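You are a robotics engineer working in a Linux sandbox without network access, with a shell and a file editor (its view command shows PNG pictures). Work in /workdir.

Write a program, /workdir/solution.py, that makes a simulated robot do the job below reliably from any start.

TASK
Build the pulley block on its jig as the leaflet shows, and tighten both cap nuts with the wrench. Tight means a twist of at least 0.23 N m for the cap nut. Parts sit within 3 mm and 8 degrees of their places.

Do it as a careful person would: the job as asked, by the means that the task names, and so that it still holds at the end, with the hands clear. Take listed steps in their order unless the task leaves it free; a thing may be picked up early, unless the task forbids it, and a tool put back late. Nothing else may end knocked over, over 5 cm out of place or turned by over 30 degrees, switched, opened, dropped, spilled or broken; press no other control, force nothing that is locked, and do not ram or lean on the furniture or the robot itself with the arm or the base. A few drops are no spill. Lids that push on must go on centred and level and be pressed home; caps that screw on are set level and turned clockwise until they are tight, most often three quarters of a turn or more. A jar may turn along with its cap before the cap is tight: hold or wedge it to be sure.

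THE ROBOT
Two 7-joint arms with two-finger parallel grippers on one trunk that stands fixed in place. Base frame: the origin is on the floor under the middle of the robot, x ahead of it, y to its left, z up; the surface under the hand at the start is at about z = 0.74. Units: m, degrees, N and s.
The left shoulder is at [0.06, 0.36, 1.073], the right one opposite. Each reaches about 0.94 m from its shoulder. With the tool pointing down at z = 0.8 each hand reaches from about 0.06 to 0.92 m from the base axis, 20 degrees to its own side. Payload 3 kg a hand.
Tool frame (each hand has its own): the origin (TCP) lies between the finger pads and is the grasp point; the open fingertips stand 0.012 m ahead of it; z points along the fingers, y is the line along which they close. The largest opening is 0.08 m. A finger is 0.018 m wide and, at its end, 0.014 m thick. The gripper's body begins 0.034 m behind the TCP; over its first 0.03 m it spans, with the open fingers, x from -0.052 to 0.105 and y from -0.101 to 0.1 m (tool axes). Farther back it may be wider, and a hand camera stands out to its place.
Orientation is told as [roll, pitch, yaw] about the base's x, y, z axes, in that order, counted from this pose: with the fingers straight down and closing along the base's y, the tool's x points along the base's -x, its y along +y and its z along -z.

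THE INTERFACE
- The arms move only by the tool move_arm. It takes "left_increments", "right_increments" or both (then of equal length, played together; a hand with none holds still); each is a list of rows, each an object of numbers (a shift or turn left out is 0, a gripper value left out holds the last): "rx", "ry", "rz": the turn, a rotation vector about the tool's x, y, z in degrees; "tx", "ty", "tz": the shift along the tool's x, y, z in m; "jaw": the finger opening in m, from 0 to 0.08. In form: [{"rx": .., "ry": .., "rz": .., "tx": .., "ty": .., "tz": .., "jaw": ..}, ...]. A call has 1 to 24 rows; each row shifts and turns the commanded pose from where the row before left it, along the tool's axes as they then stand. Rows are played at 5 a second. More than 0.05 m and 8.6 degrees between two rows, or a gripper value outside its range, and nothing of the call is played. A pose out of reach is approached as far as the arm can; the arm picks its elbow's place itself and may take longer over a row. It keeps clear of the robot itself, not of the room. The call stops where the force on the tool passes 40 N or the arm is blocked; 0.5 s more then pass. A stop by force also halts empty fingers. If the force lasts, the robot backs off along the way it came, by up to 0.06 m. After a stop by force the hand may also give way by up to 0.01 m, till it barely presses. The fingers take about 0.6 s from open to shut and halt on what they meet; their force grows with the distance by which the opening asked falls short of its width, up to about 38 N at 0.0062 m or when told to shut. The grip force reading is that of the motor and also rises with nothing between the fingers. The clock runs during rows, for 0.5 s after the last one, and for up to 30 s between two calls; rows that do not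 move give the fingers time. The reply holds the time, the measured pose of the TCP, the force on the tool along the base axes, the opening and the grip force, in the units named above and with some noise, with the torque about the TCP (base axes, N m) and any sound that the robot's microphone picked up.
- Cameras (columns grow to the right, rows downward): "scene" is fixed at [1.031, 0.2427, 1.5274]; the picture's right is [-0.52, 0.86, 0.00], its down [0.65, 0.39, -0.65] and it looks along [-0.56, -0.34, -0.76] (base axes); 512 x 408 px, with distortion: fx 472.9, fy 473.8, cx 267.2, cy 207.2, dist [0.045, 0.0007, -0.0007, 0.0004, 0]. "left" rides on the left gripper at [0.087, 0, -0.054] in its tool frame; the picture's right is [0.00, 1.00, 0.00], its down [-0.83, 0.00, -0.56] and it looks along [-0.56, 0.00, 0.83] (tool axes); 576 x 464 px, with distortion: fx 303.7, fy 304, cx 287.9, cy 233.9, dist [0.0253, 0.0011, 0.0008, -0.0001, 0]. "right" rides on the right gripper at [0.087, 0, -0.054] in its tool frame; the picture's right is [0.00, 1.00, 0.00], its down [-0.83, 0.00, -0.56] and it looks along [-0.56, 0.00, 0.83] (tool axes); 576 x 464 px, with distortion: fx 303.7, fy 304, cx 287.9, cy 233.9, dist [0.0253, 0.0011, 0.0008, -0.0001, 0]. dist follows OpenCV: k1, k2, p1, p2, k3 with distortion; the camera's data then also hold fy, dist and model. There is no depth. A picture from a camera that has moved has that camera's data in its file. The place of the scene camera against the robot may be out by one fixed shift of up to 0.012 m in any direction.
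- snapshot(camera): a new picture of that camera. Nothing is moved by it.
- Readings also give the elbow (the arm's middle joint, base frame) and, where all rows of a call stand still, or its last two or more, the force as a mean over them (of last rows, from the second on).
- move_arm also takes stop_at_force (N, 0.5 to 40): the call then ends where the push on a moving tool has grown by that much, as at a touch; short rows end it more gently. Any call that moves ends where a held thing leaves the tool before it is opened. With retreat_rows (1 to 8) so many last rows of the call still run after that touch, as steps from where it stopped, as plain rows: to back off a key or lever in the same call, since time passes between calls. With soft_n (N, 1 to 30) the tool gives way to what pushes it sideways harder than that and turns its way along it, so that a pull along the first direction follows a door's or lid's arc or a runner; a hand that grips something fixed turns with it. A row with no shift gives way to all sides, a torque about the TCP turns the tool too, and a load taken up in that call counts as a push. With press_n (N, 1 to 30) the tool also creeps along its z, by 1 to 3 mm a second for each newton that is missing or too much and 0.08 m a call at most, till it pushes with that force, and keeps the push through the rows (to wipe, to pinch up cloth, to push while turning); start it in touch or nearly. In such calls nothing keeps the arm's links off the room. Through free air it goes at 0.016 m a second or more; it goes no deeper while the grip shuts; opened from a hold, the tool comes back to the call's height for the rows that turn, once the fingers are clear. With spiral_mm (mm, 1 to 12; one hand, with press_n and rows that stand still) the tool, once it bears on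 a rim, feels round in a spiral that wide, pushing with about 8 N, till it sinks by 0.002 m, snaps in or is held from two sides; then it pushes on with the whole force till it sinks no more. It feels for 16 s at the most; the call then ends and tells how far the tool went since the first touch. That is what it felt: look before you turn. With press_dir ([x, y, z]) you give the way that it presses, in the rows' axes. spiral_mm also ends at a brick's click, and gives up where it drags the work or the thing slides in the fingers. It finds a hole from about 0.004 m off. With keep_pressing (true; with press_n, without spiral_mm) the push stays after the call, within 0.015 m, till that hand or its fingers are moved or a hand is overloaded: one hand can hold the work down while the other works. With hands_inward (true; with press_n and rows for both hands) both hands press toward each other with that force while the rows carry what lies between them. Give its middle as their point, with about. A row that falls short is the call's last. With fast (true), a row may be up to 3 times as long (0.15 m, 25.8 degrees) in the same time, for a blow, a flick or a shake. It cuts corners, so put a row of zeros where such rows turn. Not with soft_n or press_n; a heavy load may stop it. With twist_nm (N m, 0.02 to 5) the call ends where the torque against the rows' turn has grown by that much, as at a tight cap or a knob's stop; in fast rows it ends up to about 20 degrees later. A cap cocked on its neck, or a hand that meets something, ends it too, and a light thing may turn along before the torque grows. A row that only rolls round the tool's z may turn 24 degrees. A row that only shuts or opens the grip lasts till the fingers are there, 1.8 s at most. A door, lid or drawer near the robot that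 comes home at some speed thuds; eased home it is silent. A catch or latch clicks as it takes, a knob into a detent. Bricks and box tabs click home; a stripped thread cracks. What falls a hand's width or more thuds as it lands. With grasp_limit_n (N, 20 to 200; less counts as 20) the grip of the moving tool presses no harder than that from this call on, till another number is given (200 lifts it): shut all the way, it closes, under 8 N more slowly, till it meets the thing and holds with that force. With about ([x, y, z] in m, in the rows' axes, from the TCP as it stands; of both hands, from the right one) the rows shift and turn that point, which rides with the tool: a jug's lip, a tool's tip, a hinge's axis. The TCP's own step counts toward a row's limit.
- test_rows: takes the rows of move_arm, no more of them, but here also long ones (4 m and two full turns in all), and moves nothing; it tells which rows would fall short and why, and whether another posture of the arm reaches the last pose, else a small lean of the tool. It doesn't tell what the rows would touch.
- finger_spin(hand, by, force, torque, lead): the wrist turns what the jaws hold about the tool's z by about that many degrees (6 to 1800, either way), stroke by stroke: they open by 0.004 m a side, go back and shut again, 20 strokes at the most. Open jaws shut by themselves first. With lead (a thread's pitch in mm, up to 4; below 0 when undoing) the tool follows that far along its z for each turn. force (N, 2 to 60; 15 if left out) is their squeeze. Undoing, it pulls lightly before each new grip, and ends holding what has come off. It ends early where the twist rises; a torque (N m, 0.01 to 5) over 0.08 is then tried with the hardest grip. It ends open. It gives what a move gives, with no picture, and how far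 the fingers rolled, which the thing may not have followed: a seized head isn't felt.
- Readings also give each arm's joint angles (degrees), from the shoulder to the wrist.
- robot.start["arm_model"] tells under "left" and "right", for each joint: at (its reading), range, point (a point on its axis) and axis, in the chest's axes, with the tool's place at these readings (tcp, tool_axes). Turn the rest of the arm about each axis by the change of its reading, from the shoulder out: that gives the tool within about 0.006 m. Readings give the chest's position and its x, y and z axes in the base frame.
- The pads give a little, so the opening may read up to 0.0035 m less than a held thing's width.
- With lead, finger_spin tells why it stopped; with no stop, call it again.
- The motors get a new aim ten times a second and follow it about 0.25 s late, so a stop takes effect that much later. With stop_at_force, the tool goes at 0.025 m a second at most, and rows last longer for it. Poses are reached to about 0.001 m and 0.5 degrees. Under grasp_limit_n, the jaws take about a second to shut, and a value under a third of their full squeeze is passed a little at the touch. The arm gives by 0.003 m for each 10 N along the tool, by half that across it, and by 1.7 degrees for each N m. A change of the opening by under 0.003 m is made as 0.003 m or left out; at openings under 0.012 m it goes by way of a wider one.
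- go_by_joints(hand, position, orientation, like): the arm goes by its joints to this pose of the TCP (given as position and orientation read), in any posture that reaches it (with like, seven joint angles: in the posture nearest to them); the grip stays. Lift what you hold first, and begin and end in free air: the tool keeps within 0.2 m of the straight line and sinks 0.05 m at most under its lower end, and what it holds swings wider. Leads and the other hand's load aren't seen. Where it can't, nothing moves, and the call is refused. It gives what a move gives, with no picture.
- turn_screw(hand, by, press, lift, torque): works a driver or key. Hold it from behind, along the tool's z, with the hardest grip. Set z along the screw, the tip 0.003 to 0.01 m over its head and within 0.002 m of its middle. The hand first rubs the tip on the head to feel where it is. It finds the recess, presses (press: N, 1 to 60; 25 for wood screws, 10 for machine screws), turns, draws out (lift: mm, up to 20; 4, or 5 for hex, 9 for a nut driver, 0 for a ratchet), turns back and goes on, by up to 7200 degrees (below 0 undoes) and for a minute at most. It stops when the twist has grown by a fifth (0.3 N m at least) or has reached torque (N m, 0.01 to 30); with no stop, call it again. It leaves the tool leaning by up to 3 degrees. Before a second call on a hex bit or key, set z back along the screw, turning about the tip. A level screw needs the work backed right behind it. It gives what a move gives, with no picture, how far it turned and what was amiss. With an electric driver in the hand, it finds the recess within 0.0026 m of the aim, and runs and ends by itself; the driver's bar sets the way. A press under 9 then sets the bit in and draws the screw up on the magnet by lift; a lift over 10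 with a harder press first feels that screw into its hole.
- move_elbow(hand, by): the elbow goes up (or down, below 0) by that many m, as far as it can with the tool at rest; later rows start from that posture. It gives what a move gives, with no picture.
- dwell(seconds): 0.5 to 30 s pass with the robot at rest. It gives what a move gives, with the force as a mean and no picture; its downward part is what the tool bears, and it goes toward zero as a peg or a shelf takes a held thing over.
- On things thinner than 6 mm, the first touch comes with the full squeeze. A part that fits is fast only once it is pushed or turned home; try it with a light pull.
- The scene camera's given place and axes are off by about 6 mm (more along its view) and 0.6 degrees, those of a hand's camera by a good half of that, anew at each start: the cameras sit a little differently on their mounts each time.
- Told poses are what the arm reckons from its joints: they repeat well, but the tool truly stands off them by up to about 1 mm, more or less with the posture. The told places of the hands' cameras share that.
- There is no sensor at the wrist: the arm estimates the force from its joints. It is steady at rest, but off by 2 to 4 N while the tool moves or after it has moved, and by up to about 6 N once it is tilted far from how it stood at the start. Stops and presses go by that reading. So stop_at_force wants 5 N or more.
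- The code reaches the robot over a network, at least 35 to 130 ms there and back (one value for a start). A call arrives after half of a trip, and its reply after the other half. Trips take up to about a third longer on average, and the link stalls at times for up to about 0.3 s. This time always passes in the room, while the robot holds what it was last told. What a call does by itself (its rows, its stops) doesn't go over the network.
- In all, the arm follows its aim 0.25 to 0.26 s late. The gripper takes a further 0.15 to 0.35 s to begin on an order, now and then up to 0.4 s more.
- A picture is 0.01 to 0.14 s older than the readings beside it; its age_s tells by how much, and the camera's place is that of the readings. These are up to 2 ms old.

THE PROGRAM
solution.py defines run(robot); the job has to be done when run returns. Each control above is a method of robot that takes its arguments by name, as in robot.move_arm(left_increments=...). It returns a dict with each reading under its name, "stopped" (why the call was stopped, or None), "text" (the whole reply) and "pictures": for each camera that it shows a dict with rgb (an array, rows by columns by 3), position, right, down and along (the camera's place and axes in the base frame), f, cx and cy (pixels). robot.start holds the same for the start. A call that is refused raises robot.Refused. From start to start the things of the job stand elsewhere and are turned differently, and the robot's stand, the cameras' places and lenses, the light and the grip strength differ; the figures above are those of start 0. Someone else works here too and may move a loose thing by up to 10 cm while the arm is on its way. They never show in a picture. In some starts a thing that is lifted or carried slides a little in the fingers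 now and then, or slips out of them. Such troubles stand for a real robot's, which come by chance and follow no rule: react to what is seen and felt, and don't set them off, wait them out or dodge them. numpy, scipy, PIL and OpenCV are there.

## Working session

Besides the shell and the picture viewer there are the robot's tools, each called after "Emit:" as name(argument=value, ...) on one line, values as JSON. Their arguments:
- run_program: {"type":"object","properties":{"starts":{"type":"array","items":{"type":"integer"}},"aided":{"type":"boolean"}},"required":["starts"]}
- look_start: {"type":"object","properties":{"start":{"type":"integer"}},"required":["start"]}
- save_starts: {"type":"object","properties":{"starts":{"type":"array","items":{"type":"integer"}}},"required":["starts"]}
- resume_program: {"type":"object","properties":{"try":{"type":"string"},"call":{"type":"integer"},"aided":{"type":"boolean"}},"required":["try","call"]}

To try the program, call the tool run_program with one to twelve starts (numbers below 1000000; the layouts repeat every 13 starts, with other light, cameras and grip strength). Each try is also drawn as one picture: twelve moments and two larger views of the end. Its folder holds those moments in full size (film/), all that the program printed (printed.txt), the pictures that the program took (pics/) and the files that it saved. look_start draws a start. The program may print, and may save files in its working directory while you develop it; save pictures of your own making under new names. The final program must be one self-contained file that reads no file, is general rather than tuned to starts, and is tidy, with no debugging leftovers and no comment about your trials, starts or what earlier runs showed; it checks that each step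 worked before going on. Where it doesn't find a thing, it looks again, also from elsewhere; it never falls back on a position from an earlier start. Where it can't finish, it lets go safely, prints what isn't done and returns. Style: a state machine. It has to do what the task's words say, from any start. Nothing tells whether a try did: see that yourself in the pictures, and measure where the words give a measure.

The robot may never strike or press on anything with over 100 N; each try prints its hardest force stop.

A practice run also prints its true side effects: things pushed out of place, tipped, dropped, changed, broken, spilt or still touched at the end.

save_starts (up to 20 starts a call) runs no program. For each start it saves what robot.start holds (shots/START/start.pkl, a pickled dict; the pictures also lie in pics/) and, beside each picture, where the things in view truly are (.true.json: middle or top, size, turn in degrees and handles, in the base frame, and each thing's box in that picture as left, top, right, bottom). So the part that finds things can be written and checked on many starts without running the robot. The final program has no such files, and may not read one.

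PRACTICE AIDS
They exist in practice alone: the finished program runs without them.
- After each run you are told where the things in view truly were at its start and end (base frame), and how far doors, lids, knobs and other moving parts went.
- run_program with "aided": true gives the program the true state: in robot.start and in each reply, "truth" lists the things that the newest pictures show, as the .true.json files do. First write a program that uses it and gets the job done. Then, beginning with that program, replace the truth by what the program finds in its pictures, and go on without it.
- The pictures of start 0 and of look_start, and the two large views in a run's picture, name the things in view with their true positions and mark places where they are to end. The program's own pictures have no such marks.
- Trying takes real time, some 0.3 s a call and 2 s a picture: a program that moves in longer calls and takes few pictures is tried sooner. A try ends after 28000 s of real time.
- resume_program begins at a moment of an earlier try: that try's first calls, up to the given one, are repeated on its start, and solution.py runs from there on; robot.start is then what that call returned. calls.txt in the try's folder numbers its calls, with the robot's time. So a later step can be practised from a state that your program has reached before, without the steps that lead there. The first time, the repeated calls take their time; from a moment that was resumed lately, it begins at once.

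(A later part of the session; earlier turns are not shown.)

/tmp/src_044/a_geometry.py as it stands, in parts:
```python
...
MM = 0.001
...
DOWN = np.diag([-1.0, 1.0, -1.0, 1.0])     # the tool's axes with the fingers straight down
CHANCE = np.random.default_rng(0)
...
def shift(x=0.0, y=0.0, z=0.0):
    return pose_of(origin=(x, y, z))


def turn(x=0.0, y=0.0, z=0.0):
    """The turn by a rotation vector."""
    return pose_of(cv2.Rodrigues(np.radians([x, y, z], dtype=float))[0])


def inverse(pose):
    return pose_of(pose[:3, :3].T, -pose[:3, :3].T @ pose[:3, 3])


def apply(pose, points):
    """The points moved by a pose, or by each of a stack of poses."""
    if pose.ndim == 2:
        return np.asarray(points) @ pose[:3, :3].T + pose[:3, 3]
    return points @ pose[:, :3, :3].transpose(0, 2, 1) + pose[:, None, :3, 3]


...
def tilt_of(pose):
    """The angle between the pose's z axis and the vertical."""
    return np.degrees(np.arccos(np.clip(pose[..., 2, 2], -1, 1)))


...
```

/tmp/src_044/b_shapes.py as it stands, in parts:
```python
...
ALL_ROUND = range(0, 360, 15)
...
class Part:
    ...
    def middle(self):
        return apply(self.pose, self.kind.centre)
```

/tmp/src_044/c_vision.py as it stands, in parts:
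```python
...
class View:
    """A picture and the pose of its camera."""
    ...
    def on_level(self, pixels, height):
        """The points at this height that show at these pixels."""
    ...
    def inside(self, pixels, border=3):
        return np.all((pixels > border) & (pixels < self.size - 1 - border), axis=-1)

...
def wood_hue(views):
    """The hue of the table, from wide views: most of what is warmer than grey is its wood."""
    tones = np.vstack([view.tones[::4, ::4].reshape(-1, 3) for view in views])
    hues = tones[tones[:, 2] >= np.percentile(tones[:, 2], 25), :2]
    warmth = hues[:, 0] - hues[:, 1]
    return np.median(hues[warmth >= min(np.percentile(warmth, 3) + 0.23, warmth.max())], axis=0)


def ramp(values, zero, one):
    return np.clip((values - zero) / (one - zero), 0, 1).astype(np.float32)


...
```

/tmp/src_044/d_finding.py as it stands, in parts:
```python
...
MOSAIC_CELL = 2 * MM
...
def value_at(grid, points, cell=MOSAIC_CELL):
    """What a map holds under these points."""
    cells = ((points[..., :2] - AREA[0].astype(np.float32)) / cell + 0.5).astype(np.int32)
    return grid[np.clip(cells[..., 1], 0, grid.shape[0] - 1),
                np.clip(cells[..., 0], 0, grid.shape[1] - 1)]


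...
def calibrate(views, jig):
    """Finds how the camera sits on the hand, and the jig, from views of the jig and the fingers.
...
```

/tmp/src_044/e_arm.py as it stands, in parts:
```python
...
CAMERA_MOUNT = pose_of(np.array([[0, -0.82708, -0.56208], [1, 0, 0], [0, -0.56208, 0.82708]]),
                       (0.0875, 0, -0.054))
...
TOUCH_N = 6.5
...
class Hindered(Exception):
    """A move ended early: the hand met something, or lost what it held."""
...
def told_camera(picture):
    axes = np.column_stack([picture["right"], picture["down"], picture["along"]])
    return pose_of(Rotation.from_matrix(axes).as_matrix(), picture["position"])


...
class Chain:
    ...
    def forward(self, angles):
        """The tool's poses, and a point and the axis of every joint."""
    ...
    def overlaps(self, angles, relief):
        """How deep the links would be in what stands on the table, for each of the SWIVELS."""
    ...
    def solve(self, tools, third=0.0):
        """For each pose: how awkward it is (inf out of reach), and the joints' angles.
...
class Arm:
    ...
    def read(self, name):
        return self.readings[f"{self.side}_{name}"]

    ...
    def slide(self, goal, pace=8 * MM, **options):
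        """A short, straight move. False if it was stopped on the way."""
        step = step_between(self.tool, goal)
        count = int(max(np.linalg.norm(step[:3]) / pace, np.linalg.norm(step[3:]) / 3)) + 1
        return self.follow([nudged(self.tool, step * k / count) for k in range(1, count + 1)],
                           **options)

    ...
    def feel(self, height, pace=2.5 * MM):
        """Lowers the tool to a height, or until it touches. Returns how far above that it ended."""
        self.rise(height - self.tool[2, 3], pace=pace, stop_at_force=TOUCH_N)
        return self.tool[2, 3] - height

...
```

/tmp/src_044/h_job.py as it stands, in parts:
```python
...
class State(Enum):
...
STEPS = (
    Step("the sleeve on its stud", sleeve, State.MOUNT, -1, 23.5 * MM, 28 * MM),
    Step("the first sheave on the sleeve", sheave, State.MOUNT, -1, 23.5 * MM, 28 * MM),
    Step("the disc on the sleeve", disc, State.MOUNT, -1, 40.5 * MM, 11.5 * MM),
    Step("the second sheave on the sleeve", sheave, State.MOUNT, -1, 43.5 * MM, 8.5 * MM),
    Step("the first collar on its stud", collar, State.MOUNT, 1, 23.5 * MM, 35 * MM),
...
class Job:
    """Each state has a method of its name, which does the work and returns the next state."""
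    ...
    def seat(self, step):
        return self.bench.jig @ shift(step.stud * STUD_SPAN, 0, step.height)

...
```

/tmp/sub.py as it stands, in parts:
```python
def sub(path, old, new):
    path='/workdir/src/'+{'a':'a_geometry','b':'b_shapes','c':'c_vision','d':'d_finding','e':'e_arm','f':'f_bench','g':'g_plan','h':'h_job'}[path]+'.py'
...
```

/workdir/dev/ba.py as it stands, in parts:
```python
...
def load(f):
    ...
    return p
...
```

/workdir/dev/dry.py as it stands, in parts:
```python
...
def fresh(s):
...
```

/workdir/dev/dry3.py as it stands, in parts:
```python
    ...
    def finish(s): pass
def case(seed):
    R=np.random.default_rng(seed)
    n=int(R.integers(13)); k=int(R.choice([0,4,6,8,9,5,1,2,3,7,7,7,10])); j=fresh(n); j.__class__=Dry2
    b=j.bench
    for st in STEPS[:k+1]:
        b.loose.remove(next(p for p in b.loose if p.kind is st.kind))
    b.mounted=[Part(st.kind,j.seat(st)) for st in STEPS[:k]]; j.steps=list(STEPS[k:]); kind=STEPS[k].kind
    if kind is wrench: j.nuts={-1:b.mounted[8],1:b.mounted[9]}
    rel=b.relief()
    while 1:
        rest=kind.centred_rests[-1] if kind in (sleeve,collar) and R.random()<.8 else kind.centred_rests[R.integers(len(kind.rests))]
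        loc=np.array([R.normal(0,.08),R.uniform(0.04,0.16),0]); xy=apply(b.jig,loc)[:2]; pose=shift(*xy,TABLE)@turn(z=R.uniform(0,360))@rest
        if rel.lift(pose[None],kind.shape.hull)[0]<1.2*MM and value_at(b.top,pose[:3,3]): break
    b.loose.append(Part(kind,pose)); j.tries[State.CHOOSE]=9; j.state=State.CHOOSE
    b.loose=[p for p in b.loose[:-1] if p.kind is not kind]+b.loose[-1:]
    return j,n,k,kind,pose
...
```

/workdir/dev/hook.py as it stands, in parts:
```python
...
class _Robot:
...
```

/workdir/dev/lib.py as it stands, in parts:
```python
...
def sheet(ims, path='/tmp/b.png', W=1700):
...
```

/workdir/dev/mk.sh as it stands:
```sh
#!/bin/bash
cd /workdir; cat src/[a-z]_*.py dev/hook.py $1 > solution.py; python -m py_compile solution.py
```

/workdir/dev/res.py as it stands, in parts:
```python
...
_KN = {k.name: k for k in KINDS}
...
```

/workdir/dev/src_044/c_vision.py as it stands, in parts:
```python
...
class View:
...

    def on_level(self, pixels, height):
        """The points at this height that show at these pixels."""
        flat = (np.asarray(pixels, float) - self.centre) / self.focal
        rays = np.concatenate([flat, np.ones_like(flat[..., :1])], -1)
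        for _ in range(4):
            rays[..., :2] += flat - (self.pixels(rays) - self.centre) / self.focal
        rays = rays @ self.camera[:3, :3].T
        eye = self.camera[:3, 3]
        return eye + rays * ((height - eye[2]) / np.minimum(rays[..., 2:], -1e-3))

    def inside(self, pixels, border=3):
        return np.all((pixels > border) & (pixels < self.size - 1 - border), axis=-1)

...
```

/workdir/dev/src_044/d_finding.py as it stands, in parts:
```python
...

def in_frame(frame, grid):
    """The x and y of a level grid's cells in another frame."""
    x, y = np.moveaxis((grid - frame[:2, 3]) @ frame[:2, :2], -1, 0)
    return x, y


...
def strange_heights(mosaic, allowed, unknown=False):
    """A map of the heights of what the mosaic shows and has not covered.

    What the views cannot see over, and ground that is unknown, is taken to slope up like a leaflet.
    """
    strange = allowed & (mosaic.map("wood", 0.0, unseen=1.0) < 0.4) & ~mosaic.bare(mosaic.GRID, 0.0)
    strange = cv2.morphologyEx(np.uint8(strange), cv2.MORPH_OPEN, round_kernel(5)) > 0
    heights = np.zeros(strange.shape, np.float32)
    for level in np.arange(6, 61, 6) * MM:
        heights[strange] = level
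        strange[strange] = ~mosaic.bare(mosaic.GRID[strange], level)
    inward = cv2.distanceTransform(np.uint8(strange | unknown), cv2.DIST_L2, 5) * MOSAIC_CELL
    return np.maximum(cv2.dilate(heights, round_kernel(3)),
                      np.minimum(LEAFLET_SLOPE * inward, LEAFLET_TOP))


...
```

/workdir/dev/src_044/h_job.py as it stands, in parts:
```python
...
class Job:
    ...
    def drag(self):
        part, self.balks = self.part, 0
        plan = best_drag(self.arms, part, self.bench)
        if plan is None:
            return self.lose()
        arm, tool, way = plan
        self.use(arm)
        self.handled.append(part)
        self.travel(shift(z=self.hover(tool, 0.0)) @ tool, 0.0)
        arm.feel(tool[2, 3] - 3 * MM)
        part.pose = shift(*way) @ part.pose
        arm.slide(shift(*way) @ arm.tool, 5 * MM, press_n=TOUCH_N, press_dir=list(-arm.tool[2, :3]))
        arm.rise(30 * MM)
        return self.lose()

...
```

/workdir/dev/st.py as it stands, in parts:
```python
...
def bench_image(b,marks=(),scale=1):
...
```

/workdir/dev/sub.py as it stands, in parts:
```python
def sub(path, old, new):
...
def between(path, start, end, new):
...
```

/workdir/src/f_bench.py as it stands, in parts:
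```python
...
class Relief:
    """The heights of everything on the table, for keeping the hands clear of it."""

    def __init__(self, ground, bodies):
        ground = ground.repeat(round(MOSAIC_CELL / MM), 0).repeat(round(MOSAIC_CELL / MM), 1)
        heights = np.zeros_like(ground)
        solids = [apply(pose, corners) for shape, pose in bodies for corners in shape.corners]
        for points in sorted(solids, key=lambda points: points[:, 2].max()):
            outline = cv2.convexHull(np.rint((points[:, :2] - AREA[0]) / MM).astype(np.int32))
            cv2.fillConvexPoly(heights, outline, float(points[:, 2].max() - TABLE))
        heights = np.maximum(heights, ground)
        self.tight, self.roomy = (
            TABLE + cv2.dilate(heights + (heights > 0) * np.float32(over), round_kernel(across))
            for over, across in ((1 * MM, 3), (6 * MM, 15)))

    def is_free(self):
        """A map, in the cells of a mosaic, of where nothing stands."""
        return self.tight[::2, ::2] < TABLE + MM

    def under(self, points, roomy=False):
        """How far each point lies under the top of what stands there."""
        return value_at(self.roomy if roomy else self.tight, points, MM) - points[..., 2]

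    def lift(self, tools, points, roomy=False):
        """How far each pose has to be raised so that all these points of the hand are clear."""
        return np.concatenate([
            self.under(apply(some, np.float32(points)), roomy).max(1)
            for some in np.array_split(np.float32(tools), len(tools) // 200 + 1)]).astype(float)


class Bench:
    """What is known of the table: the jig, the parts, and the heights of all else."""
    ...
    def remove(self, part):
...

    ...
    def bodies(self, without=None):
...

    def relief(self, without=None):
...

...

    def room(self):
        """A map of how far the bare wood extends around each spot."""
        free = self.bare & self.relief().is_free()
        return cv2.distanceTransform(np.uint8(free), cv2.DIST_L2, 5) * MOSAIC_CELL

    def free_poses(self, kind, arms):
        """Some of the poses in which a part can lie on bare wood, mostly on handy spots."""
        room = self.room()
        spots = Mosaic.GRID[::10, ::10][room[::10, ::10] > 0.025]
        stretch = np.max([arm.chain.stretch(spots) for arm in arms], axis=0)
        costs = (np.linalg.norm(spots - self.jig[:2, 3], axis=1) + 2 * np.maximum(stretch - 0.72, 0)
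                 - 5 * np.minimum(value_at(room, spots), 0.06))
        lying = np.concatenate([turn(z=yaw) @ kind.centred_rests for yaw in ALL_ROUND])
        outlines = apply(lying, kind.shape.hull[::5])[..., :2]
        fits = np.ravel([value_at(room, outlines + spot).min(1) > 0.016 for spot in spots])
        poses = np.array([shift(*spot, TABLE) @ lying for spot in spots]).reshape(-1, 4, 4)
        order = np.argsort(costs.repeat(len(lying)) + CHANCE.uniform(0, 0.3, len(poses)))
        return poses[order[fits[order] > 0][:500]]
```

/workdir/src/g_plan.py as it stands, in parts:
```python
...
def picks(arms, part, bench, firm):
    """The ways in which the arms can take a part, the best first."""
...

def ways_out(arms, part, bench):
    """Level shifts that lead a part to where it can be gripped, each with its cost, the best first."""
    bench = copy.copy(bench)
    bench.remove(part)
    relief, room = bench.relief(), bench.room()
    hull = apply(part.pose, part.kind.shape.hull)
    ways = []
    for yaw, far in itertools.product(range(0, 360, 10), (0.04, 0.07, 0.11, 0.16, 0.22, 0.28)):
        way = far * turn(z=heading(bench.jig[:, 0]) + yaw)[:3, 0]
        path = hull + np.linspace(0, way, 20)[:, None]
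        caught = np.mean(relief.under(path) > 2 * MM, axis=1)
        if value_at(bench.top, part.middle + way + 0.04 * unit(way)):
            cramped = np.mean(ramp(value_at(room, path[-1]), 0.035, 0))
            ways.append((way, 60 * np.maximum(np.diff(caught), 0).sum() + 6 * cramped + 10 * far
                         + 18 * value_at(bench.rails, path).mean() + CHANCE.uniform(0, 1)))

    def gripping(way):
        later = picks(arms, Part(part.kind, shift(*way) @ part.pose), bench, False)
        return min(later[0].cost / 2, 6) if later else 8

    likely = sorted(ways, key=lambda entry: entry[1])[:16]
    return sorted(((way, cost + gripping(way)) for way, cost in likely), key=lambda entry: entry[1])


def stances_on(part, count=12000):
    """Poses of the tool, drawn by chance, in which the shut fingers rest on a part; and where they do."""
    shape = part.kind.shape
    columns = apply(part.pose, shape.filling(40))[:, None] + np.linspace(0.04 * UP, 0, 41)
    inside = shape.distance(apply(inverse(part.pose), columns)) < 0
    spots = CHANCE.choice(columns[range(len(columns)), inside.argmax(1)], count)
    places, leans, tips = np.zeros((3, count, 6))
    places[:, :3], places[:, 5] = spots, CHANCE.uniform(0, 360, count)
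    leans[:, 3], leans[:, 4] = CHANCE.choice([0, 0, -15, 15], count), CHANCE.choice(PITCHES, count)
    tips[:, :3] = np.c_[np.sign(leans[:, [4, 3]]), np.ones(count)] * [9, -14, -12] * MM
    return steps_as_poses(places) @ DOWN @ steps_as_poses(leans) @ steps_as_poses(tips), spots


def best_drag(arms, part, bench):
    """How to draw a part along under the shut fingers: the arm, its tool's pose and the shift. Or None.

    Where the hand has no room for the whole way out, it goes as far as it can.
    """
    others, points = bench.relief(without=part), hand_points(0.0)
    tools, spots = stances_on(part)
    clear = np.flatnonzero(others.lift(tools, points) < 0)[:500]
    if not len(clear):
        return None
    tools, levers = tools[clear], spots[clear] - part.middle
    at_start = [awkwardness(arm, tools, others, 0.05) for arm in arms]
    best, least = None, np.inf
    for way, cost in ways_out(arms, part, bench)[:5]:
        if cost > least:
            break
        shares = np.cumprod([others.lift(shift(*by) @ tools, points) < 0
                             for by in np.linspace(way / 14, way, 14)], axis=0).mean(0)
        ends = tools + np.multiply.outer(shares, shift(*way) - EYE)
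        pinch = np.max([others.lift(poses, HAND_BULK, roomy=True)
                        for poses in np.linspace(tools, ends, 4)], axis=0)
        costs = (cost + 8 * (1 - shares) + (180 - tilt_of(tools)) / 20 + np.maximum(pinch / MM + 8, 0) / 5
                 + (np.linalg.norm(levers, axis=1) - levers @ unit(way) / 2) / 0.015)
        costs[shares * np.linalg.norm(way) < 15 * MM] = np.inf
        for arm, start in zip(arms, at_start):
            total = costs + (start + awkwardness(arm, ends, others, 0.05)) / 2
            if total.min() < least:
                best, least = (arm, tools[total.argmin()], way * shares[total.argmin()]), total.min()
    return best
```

View /tmp/b.png

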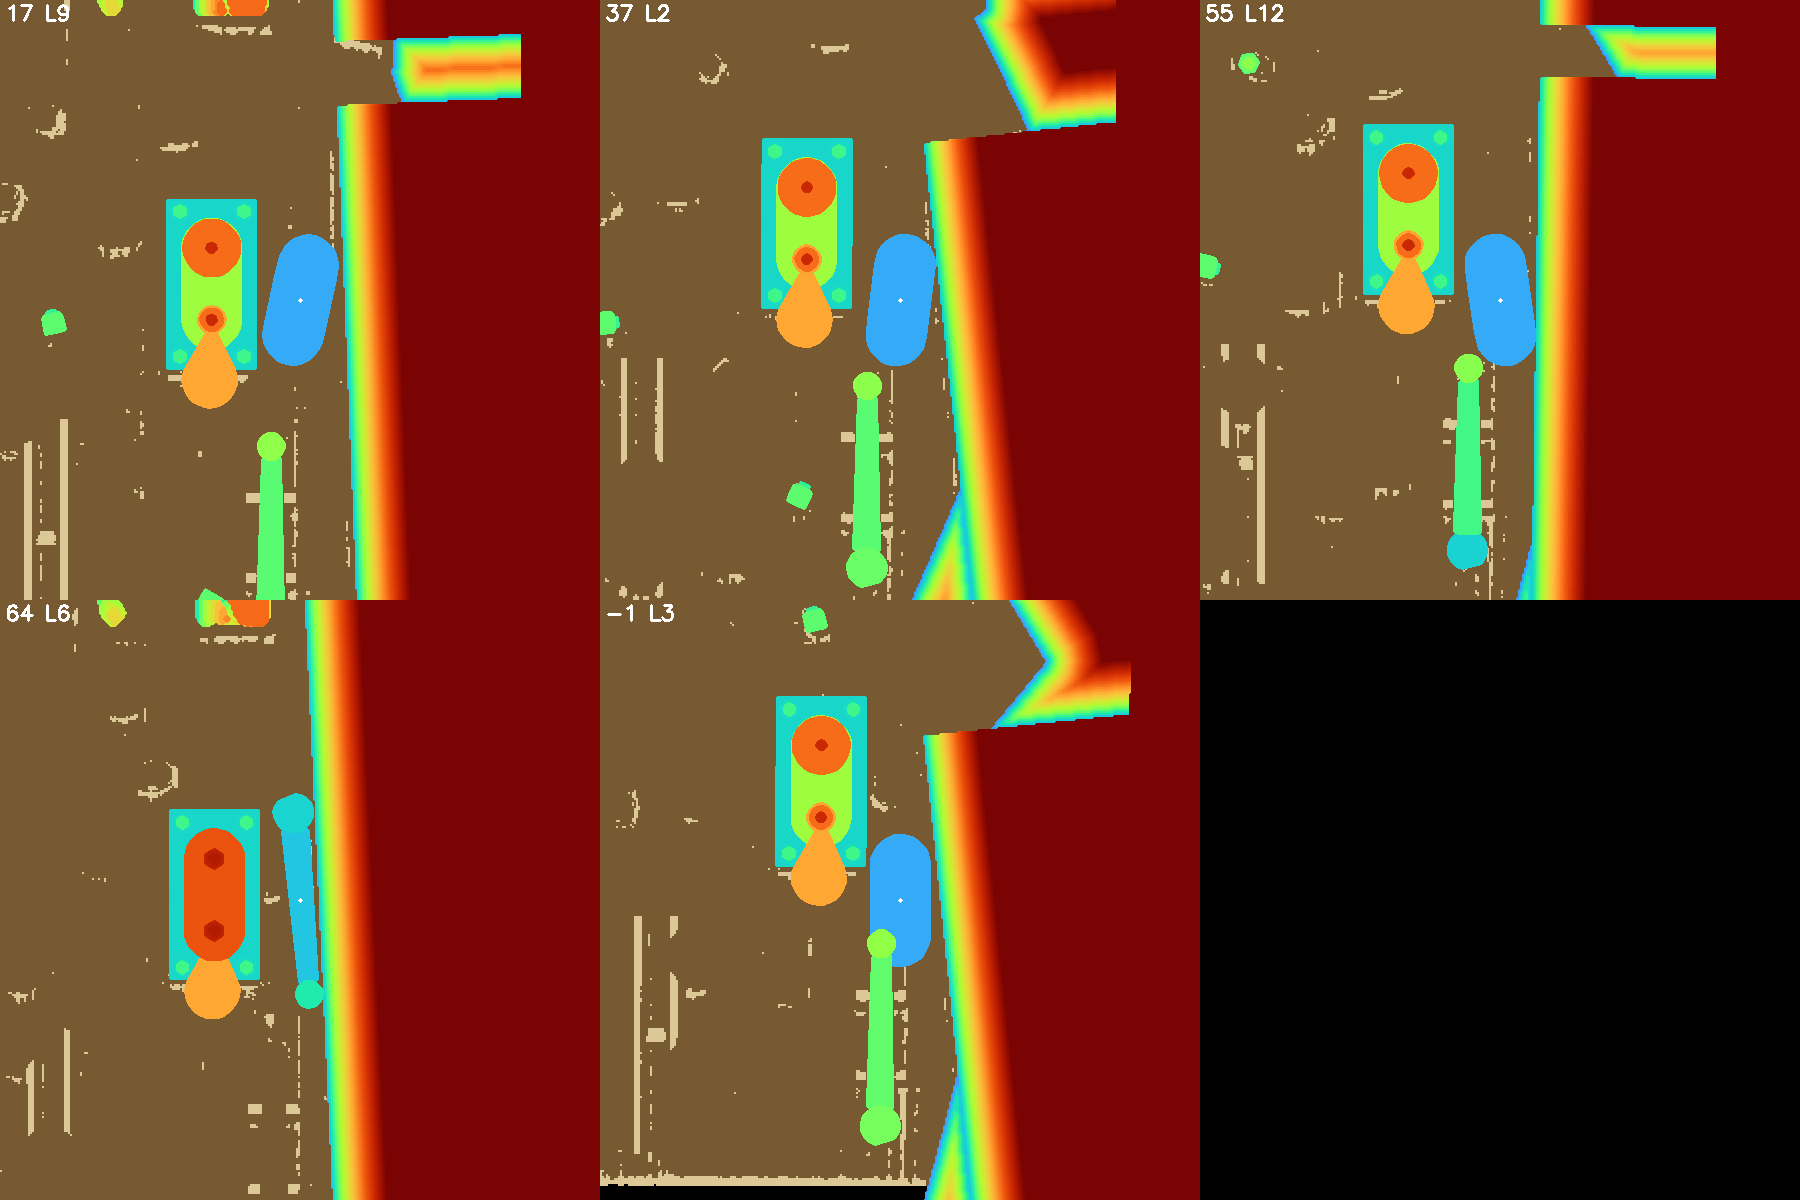

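```bash
cd /workdir && cat > /tmp/e.py <<'EOF'
exec(open('/workdir/dev/sub.py').read())
between('g','def ways_out(','def stances_on(','''def ways_out(arms, part, bench, cell=5 * MM, cells=60):
    """Level shifts that lead a part toward the open, each with its cost, the best first."""
    bench = copy.copy(bench)
    bench.remove(part)
    hull = apply(part.pose, part.kind.shape.hull)
    shifts = np.moveaxis(np.mgrid[-cells:cells + 1, -cells:cells + 1, :1], 0, -1) * cell
    places = shifts + hull[::len(hull) // 120 + 1]
    walls = Relief(bench.ground, bench.bodies(), up_to=hull[:, 2].max() + 3 * MM)
    caught = (walls.under(places) > 2 * MM) | ~value_at(bench.top, places)
    tolls = cell * (10 + np.mean(2000 * caught + 300 * value_at(bench.rails, places), -1))
    room = value_at(depth_in(bench.top & bench.relief().is_free()), places)
    stretch = np.max([arm.chain.stretch(places[..., :2].mean(2)) for arm in arms], axis=0)
    to_go = 30 * np.mean(ramp(room, 0.05, 0), -1) + 20 * np.maximum(stretch - 0.72, 0)
    for _ in range(cells):
        to_go = np.minimum(to_go, ndimage.minimum_filter(to_go, 3) + tolls)
    ways = []
    for yaw, count in itertools.product(range(0, 360, 10), (6, 9, 13, 18, 24, 32, 42)):
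        way = count * cell * turn(z=yaw)[:3, 0]
        path = tuple(cells + np.rint(np.linspace(0, way[:2] / cell, count + 1)).astype(int).T)
        ways.append((way, tolls[path].sum() + 1.5 * to_go[path][-1] + CHANCE.uniform(0, 1)))

    def gripping(way):
        later = picks(arms, Part(part.kind, shift(*way) @ part.pose), bench, False)
        return min(later[0].cost / 2, 5) if later else 6

    likely = sorted(ways, key=lambda entry: entry[1])[:14]
    return sorted(((way, cost + gripping(way)) for way, cost in likely), key=lambda entry: entry[1])


''')
sub('g','ways_out(arms, part, bench)[:5]:','ways_out(arms, part, bench):')
sub('f','''    """The heights of everything on the table, for keeping the hands clear of it."""

    def __init__(self, ground, bodies):''','''    """The heights of everything on the table, except what only begins above a given height."""

    def __init__(self, ground, bodies, up_to=np.inf):''')
sub('f','''        for points in sorted(solids, key=lambda points: points[:, 2].max()):''','''        solids = [points for points in solids if points[:, 2].min() < up_to]
        for points in sorted(solids, key=lambda points: points[:, 2].max()):''')
between('f','    def room(self):','    def free_poses(','')
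sub('f','room = self.room()','room = depth_in(self.bare & self.relief().is_free())')
sub('d','''def in_frame(frame, grid):''','''def depth_in(mask):
    """A map of how far a mask extends around each of its cells."""
    return cv2.distanceTransform(np.uint8(mask), cv2.DIST_L2, 5) * MOSAIC_CELL


def in_frame(frame, grid):''')
sub('d','''    inward = cv2.distanceTransform(np.uint8(strange | unknown), cv2.DIST_L2, 5) * MOSAIC_CELL
''','')
sub('d','LEAFLET_SLOPE * inward','LEAFLET_SLOPE * depth_in(strange | unknown)')
between('c','    def on_level(','    def inside(','')
EOF
python /tmp/e.py; python - <<'EOF'
s=open('/workdir/dev/dry3.py').read()
s=s.replace("def case(seed):\n","""def case(seed):
    if seed<0:
        j=fresh(3); j.__class__=Dry2; b=j.bench; k=7
        for st in STEPS[:k+1]: b.loose.remove(next(p for p in b.loose if p.kind is st.kind))
        b.mounted=[Part(st.kind,j.seat(st)) for st in STEPS[:k]]; j.steps=list(STEPS[k:]); pose=shift(.471 if seed==-1 else .52,-.061 if seed==-1 else -.055,.74)
        b.loose.append(Part(plate,pose)); j.tries[State.CHOOSE]=9; j.state=State.CHOOSE; return j,3,7,plate,pose
""")
open('/workdir/dev/dry3.py','w').write(s)
EOF
export OMP_NUM_THREADS=1; (timeout 570 python dev/dry3.py -1 -2 4 13 14 16 17 18 20 21 22 23 24 25 32 33 36 37 40 46 47 50 54 55 > /tmp/d0.txt 2>&1 & timeout 570 python dev/dry3.py 56 59 61 62 64 66 67 71 75 76 78 79 80 82 84 89 90 93 94 95 98 > /tmp/d1.txt 2>&1; wait); cat /tmp/d0.txt /tmp/d1.txt | cut -c1-260
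```

```text
ok  -1 L3 7 cheek plate at [119.  80.] t0 DRAG(138,-79 4s) c2.0 DONE 5s
ok  -2 L3 7 cheek plate at [70. 74.] t0 DRAG(28,10 4s) DRAG(112,-40 4s) c2.6 DONE 9s
ok  4 L9 10 wrench at [-199.   91.] t0 DRAG(14,-25 13s) c9.9 DONE 14s
ok  13 L11 7 cheek plate at [-145.   70.] t0 DRAG(-15,-88 10s) c0.1 DONE 12s
ok  14 L1 7 cheek plate at [-33.  85.] t0 DRAG(29,-5 11s) DRAG(148,0 9s) DRAG(19,-22 8s) c1.3 DONE 30s
ok  16 L7 2 disc at [-114.  123.] t0 DRAG(0,-119 7s) c2.2 DONE 8s
ok  17 L9 7 cheek plate at [16. 89.] t0 DRAG(146,-25 9s) c2.3 DONE 10s
ok  18 L11 5 hook at [-110.   10.] t0 DRAG(-28,-157 10s) c1.7 DONE 12s
ok  20 L11 8 cap nut at [118. 112.] t90 DRAG(30,-84 16s) c2.9 DONE 20s
ok  21 L3 7 cheek plate at [-126.  142.] t0 DRAG(7,-44 7s) c0.4 DONE 8s
BAD 22 L10 9 cap nut at [-104.  118.] t0 NODRAG 19s
ok  23 L0 7 cheek plate at [-139.   57.] t0 DRAG(-25,-14 9s) c4.2 DONE 10s
ok  24 L4 9 cap nut at [-93. 101.] t0 DRAG(-11,-20 24s) c9.2 DONE 29s
ok  25 L6 6 collar at [-37.  84.] t90 DRAG(-103,-59 4s) c1.0 DONE 5s
ok  32 L11 6 collar at [-7. 81.] t90 DRAG(88,-15 9s) c5.8 DONE 10s
ok  33 L11 5 hook at [-77.  72.] t180 DRAG(-69,-57 9s) c0.9 DONE 11s
ok  36 L4 6 collar at [-26.  91.] t90 DRAG(-29,0 7s) DRAG(-16,-9 9s) DRAG(-11,-13 10s) DRAG(-68,-57 12s) c0.8 DONE 41s
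ok  37 L2 7 cheek plate at [76. 94.] t0 DRAG(56,-32 4s) DRAG(42,-15 7s) c0.2 DONE 12s
ok  40 L7 7 cheek plate at [-115.  102.] t0 DRAG(-5,-29 8s) c1.7 DONE 9s
ok  46 L6 7 cheek plate at [-157.   61.] t0 DRAG(-27,-157 8s) c0.3 DONE 9s
ok  47 L1 7 cheek plate at [-172.  124.] t0 DRAG(0,-159 9s) c1.8 DONE 10s
BAD 50 L10 7 cheek plate at [-203.   67.] t0 NODRAG 15s
ok  54 L4 6 collar at [-48.  50.] t90 DRAG(-29,0 13s) DRAG(-88,-15 11s) c6.3 DONE 26s
ok  55 L12 7 cheek plate at [91. 92.] t0 DRAG(-29,0 11s) DRAG(28,-10 7s) DRAG(-29,0 7s) DRAG(-159,0 8s) DRAG(-38,-22 4s) c2.8 DONE 40s
ok  56 L4 7 cheek plate at [-192.   64.] t0 DRAG(27,-157 8s) c0.8 DONE 9s
BAD 59 L10 2 disc at [-125.   58.] t0 NODRAG 12s
ok  61 L5 9 cap nut at [-90. 160.] t0 DRAG(-22,-19 18s) c6.6 DONE 21s
ok  62 L5 2 disc at [-118.  134.] t0 DRAG(-15,-42 13s) c1.4 DONE 14s
ok  64 L6 10 wrench at [99. 95.] t0 DRAG(209,0 5s) DRAG(7,-44 11s) c6.8 DONE 18s
ok  66 L12 10 wrench at [144.  96.] t0 DRAG(29,-5 11s) DRAG(150,-54 5s) c2.8 DONE 18s
ok  67 L10 5 hook at [232. 109.] t180 c5.0 DONE 1s
ok  71 L12 8 cap nut at [ -6. 126.] t90 DRAG(14,-25 14s) c2.5 DONE 17s
ok  75 L8 6 collar at [103.  97.] t90 DRAG(15,-25 5s) c1.2 DONE 6s
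ok  76 L7 7 cheek plate at [-127.   60.] t0 DRAG(-15,-42 10s) c3.1 DONE 10s
ok  78 L9 5 hook at [-35.  77.] t180 DRAG(-119,0 6s) c4.9 DONE 7s
ok  79 L1 7 cheek plate at [ 62. 104.] t0 DRAG(72,-26 10s) DRAG(19,-22 11s) c0.6 DONE 22s
ok  80 L11 7 cheek plate at [-197.  143.] t0 DRAG(5,-29 8s) DRAG(35,-206 5s) c1.0 DONE 14s
ok  82 L9 10 wrench at [175.  55.] t0 DRAG(64,-11 9s) c3.0 DONE 10s
ok  84 L8 7 cheek plate at [-184.  119.] t0 DRAG(41,-112 10s) c2.6 DONE 11s
ok  89 L11 2 disc at [ 9. 76.] t0 DRAG(64,0 4s) DRAG(29,0 8s) DRAG(32,-56 10s) c1.1 DONE 24s
ok  90 L8 9 cap nut at [-12.  80.] t90 DRAG(38,-22 11s) c2.8 DONE 15s
ok  93 L12 10 wrench at [175.  25.] t0 DRAG(118,-20 9s) c1.8 DONE 10s
ok  94 L0 8 cap nut at [-10. 108.] t0 DRAG(29,-5 14s) DRAG(181,-105 16s) c0.4 DONE 34s
ok  95 L5 2 disc at [  2. 100.] t0 DRAG(119,0 7s) c0.3 DONE 7s
ok  98 L4 10 wrench at [126. 100.] t0 DRAG(159,0 4s) DRAG(0,-119 9s) c1.8 DONE 16s
```

```bash
cd /workdir && cat > /tmp/t3.py <<'EOF'
exec(open('/workdir/dev/dry3.py').read())
j,n,k,kind,pose=case(59); b=j.bench; part=b.loose[-1]; rel=b.relief()
print(b.jig[:3,3],part.middle)
tools=np.array([shift(*part.middle)@turn(z=y)@DOWN@turn(y=p)@shift(z=-.012) for y in ALL_ROUND for p in np.arange(-60,61,7.5)])
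for a in j.arms:
    c,ang=a.chain.solve(tools); ov=a.chain.overlaps(ang,rel); ok=np.isfinite(c)
    print(a.side,a.chain.stretch(part.middle[:2]),ok.sum(),np.round(np.sort(ov[:2].min(0)[ok])[:10],3),np.sort((180-tilt_of(tools))[ok])[:5])
    print(a.chain.range.tolist())
    P=a.chain.forward(ang)[0]; miss=np.linalg.norm(P[:,:3,3]-tools[:,:3,3],axis=1); o=np.argsort(miss)[:5]; print(np.round(miss[o],3),np.round(ang[o]),180-tilt_of(tools[o]))
sheet([bench_image(b,[part.middle])],W=1400)
EOF
python /tmp/t3.py; ls runs | grep -E "start(10|23|36|49|75)$"
```

```text
[0.7399 0.0199 0.74  ] [ 0.8648 -0.0382  0.7415]
left 0.8978827147060041 0 [] []
[[-164.0, 164.0], [-99.0, 99.0], [-164.0, 164.0], [6.0, 174.0], [-164.0, 164.0], [-33.0, 179.0], [-209.0, 119.0]]
[0.002 0.002 0.003 0.003 0.003] [[  27.   95.    0.   27.   10.   14.  -12.]
 [  27.   95.    0.   27.   10.   14. -192.]
 [  28.   97.    0.   25.   19.    5.  -21.]
 [  28.   97.    0.   25.   19.    5. -201.]
 [  26.   95.    0.   25.  -26.   17.   33.]] [45.  45.  52.5 52.5 45. ]
right 0.8668538445399829 35 [0.002 0.005 0.012 0.012 0.012 0.014 0.014 0.018 0.019 0.019] [30. 30. 30. 30. 30.]
[[-164.0, 164.0], [-99.0, 99.0], [-164.0, 164.0], [6.0, 174.0], [-164.0, 164.0], [-33.0, 179.0], [-209.0, 119.0]]
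[0. 0. 0. 0. 0.] [[  22.   79.    0.   48.   -9.   23. -166.]
 [  22.   79.    0.   48.   -9.   23.   14.]
 [  22.   79.    0.   48.   10.   24. -197.]
 [  22.   79.    0.   48.   10.   24.  -17.]
 [  22.   78.    0.   50.  -39.   21. -125.]] [30.  30.  30.  30.  37.5]
013_start10
021_start10
025_start23
029_start23
034_start36
041_start49
043_start75
```

View /tmp/b.png

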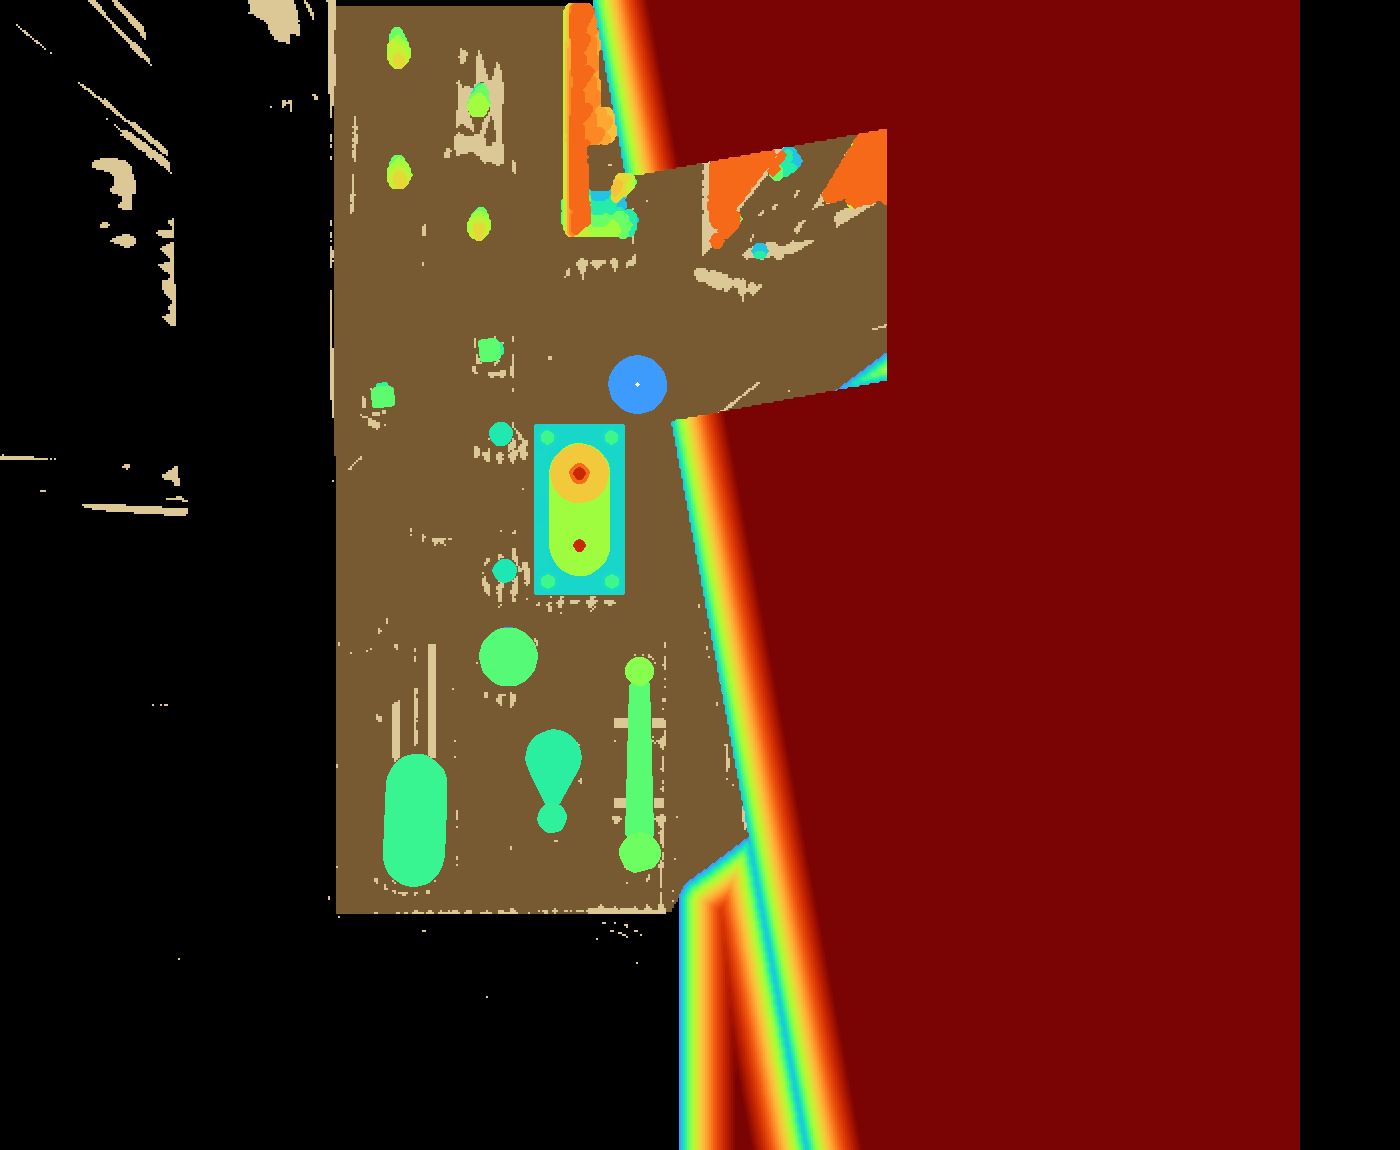

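```bash
cd /workdir && cat > /tmp/e.py <<'EOF'
exec(open('/workdir/dev/sub.py').read())
sub('h','''        arm.feel(tool[2, 3] - 3 * MM)
        part.pose = shift(*way) @ part.pose
        arm.slide(shift(*way) @ arm.tool, 5 * MM, press_n=TOUCH_N, press_dir=list(-arm.tool[2, :3]))
''','''        if arm.feel(tool[2, 3] - 4 * MM) > 12 * MM:
            raise Hindered(f"the hand met something on its way down to the {part.kind.name}")
        start = arm.tool
        arm.slide(shift(*way) @ start, 5 * MM, press_n=TOUCH_N, press_dir=list(-start[2, :3]),
                  stop_at_force=20)
        part.pose = shift(*(arm.tool - start)[:2, 3] * 0.8) @ part.pose
''')
EOF
python /tmp/e.py
python - <<'EOF'
import glob,os
d='/workdir/runs/044_start2005'
snaps=[int(l.split()[0]) for l in open(d+'/calls.txt') if 'snapshot' in l]
pics=[os.path.basename(f) for f in sorted(glob.glob(d+'/pics/*.png'))][3:]
print([(s,p[:5]) for s,p in zip(snaps,pics)][105:135])
EOF
cat > dev/x2.py <<'EOF'


import json as _json
def rebuild(robot, run, done, side, cal, lost=None):
    """A Job for a try that ran without the hook: calibrated from its pictures."""
    d = _glob.glob('/workdir/runs/%s*' % run)[0]; st = robot.start
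    if 'arm_model' not in st: st['arm_model'] = _pk.load(open('/workdir/shots/0/start.pkl', 'rb'))['arm_model']
    j = Job(_Robot(robot)); _job[0] = j
    s = _pk.load(open('/workdir/dev/bench%d.pkl' % (int(d.split('start')[-1]) % 13), 'rb'))
    b = j.bench = Bench(s['jig'], s['leaflet']); b.fixed = s['ground']; b.top, b.ground, b.rails = s['top'], s['ground'], s['light']
    b.bare = b.top & (cv2.blur(b.rails, (3, 3)) < 0.3); b.loose = [Part(_KN[n], p) for n, p in s['parts']]
    for a, ns in zip(j.arms, cal):
        views = []
        for n, jaw in zip(ns, (0.08, 0.055, 0.035, 0.08)):
            f = d + '/pics/%03d_%s' % (n, a.side); p = _json.load(open(f + '.json')); p['rgb'] = cv2.imread(f + '.png')[:, :, ::-1].copy()
            tool = told_camera(p) @ inverse(CAMERA_MOUNT); views.append(View(p, tool @ CAMERA_MOUNT, tool, jaw))
        a.mount, a.jig, _ = calibrate(views, b.jig); a.wood = wood_hue(views)
        if a.side == side: j.arm = a
    b.jig = j.arm.jig
    for stp in STEPS[:done + 1]: b.loose.remove(next(p for p in b.loose if p.kind is stp.kind))
    b.mounted = [Part(stp.kind, j.seat(stp)) for stp in STEPS[:done]]; j.steps = list(STEPS[done:]); j.surveys = 1
    j.handled = [Part(STEPS[done].kind, shift(*lost))]
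    return j
def run(robot):
    j = rebuild(robot, '044_start2005', 7, 'right', ((11, 13, 16, 18), (25, 27, 30, 32)), (0.55, -0.02, 0.8))
    j.steps = j.steps[:1]; j.state = State.SEARCH; j.run()
EOF
bash dev/mk.sh "dev/res.py dev/x2.py"
```

```text
[(355, '397_r'), (357, '400_r'), (360, '403_r'), (363, '406_r'), (370, '413_r'), (375, '418_r'), (377, '420_r'), (379, '423_r'), (381, '425_r'), (384, '428_r'), (386, '430_r'), (388, '432_r'), (400, '445_l'), (402, '447_l'), (404, '449_l'), (406, '451_l'), (409, '455_l'), (411, '457_l'), (413, '459_l'), (419, '465_l'), (421, '467_l'), (423, '469_l'), (425, '472_l'), (428, '475_l'), (430, '477_l'), (432, '479_l'), (439, '487_l'), (441, '489_l'), (443, '491_l'), (445, '493_l')]
```

Emit:
resume_program(try="044_start2005", call=375)

```text
start 2005: the program ran to its end; ended at 1322 s after 161 calls; force stops 0; side effects: none; picture: runs/045_start2005/film.png
truly, at the start (base frame, m): long axle sleeve middle [0.722, 0.214, 0.758], turned 71.0 degrees; nylon sheave middle [0.592, 0.149, 0.748], turned -110.0 degrees; short collar middle [0.586, -0.047, 0.746], turned -149.0 degrees; nylon sheave middle [0.831, 0.2, 0.748], turned 38.0 degrees; short collar middle [0.566, 0.223, 0.746], turned -124.0 degrees; divider disc middle [0.416, 0.146, 0.748], turned 180.0 degrees; cheek plate middle [0.263, 0.148, 0.749], turned -179.0 degrees; lifting hook middle [0.429, 0.053, 0.747], turned 0.0 degrees; cap nut middle [0.753, 0.027, 0.748], turned 13.0 degrees; cap nut middle [0.848, -0.003, 0.748], turned 90.0 degrees; leaflet middle [0.429, -0.204, 0.873], turned -174.0 degrees; ignition lead boot middle [0.515, -0.413, 0.747], turned 180.0 degrees; wrench middle [0.335, -0.04, 0.755], turned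 -180.0 degrees
truly, at the end (base frame, m): nylon sheave middle [0.626, 0.021, 0.772], turned 71.0 degrees; short collar middle [0.554, 0.02, 0.77], turned 125.0 degrees; nylon sheave middle [0.627, 0.021, 0.792], turned -135.0 degrees; divider disc middle [0.626, 0.02, 0.782], turned 69.0 degrees; cheek plate middle [0.59, 0.02, 0.804], turned 0.0 degrees; lifting hook middle [0.516, 0.022, 0.78], turned -179.0 degrees; cap nut middle [0.754, 0.067, 0.749], turned 6.0 degrees; cap nut middle [0.32, 0.06, 0.749], turned -90.0 degrees
the cheek plate on both studs: stopped in row 4 (left hand): the held thing left the tool; the commanded pose is now the measured one
The pulley block is built and both nuts are tight.
```

```bash
cd /workdir && cut -c1-200 runs/045_start2005/log.txt
```

```text
   cal [-0.08  1.05 -1.72 -0.04 -0.21 -0.14] (590.1 20.0 0.0 y-180.0 t0.0) 0.82
   cal [-1.45 -2.92  0.38 -0.66 -0.03 -0.44] (590.0 19.9 0.0 y-180.0 t0.0) 0.79
SEARCH  call 0 t0 v8
   fallen v11 ('(580.0 -34.3 11.3 y180.0 t24.9)', '')
INSPECT cheek plate call 8 t902 v12
   seen v14 [('(579.6 -33.6 10.6 y-0.0 t20.6)', '')]
   fallen v14 ('(579.8 -34.1 11.8 y-0.0 t24.8)', '')
   plan None 
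DRAG cheek plate call 15 t929 v15
      ! 22 move_arm ['stop_at_force'] stopped in row 10 (left hand): touch
   feel short 10.83 (574.0 -28.6 35.7 y108.4 t163.5) [-1.  -1.4  0.3]
SEARCH  call 24 t969 v15
   fallen v18 ('(579.9 -42.2 3.6 y0.5 t9.5)', '')
INSPECT cheek plate call 32 t987 v19
   seen v21 [('(579.8 -42.2 5.1 y0.5 t9.8)', '')]
   fallen v21 ('(579.8 -42.2 4.2 y0.5 t9.9)', '')
   plan None 
DRAG cheek plate call 39 t1014 v22
      ! 41 move_arm ['stop_at_force'] stopped in row 9 (left hand): touch
   feel short 3.84 (581.1 -25.3 28.1 y94.9 t158.8) [-1.5 -0.6  1.1]
SURVEY  call 44 t1044 v22
   loose [('late', 716, -67), ('ench', 335, -39)]
INSPECT cheek plate call 61 t1075 v30
   seen v32 [('(715.5 -67.6 0.1 y-1.2 t0.2)', '')]
   plan None 
DRAG cheek plate call 67 t1102 v33
   feel short 3.57 (761.9 -48.9 20.8 y99.3 t159.3) [-2.7 -0.6  5.1]
SURVEY  call 72 t1123 v33
   loose [('late', 778, 31), ('ench', 334, -40)]
INSPECT cheek plate call 90 t1154 v41
   seen v43 [('(778.5 30.7 0.1 y5.9 t0.2)', '')]
   plan ('left', '(778.5 30.7 12.6 y-174.1 t180.0)', np.float64(0.5), np.True_) 
PICK cheek plate call 96 t1180 v44
   refine v44 [ 0.28  0.3  -0.1 ] [-0.14 -0.07  0.02] sh 0.85 
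   feel short 0.18 (778.1 30.4 12.3 y-174.2 t179.7) [-1.  -1.   1.3]
   hand v45 [ 0.05 -0.05 -0.02] mid [-0.21  0.21  0.99] sh 0.85 w 57.4 
MOUNT cheek plate call 106 t1198 v46
      ! 107 move_arm [] stopped in row 4 (left hand): the held thing left the tool
   EXC Hindered('stopped in row 4 (left hand): the held thing left the tool; the commanded pose is now the measured one') 
RECOVER cheek plate call 107 t1200 v46
SURVEY  call 109 t1204 v46
   loose [('late', 778, 30), ('ench', 335, -39)]
INSPECT cheek plate call 125 t1233 v54
   seen v56 [('(778.2 30.3 0.1 y5.3 t0.1)', '')]
   plan ('left', '(778.2 30.3 12.6 y-174.7 t180.0)', np.float64(0.4), np.True_) 
PICK cheek plate call 131 t1262 v57
   refine v57 [ 0.01  0.19 -0.04] [-0.08 -0.02  0.04] sh 0.91 
   feel short 0.44 (778.0 30.1 12.5 y-174.9 t179.7) [-2.8 -0.8  1.6]
   hand v58 [ 0.   -0.06  0.02] mid [-0.35  0.21  0.73] sh 0.85 w 57.4 
MOUNT cheek plate call 143 t1283 v59
   hand v59 [ 0.06 -0.16 -0.02] mid [ 0.01  0.02 -0.09] sh 0.81 w 57.4 
   feel short 0.61 (590.5 20.2 76.3 y-0.4 t179.5) [-2.  -2.2 -2.6]
   hand v60 [ 0.06 -0.2  -0.04] mid [-0.02  0.01  0.02] sh 0.77 w 57.4 
CHECK cheek plate call 154 t1304 v61
   stud v62 [-0.03  0.14  0.03  0.01 -1.19  0.07] sh 0.78 
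FINISH cheek plate call 159 t1315 v63
```

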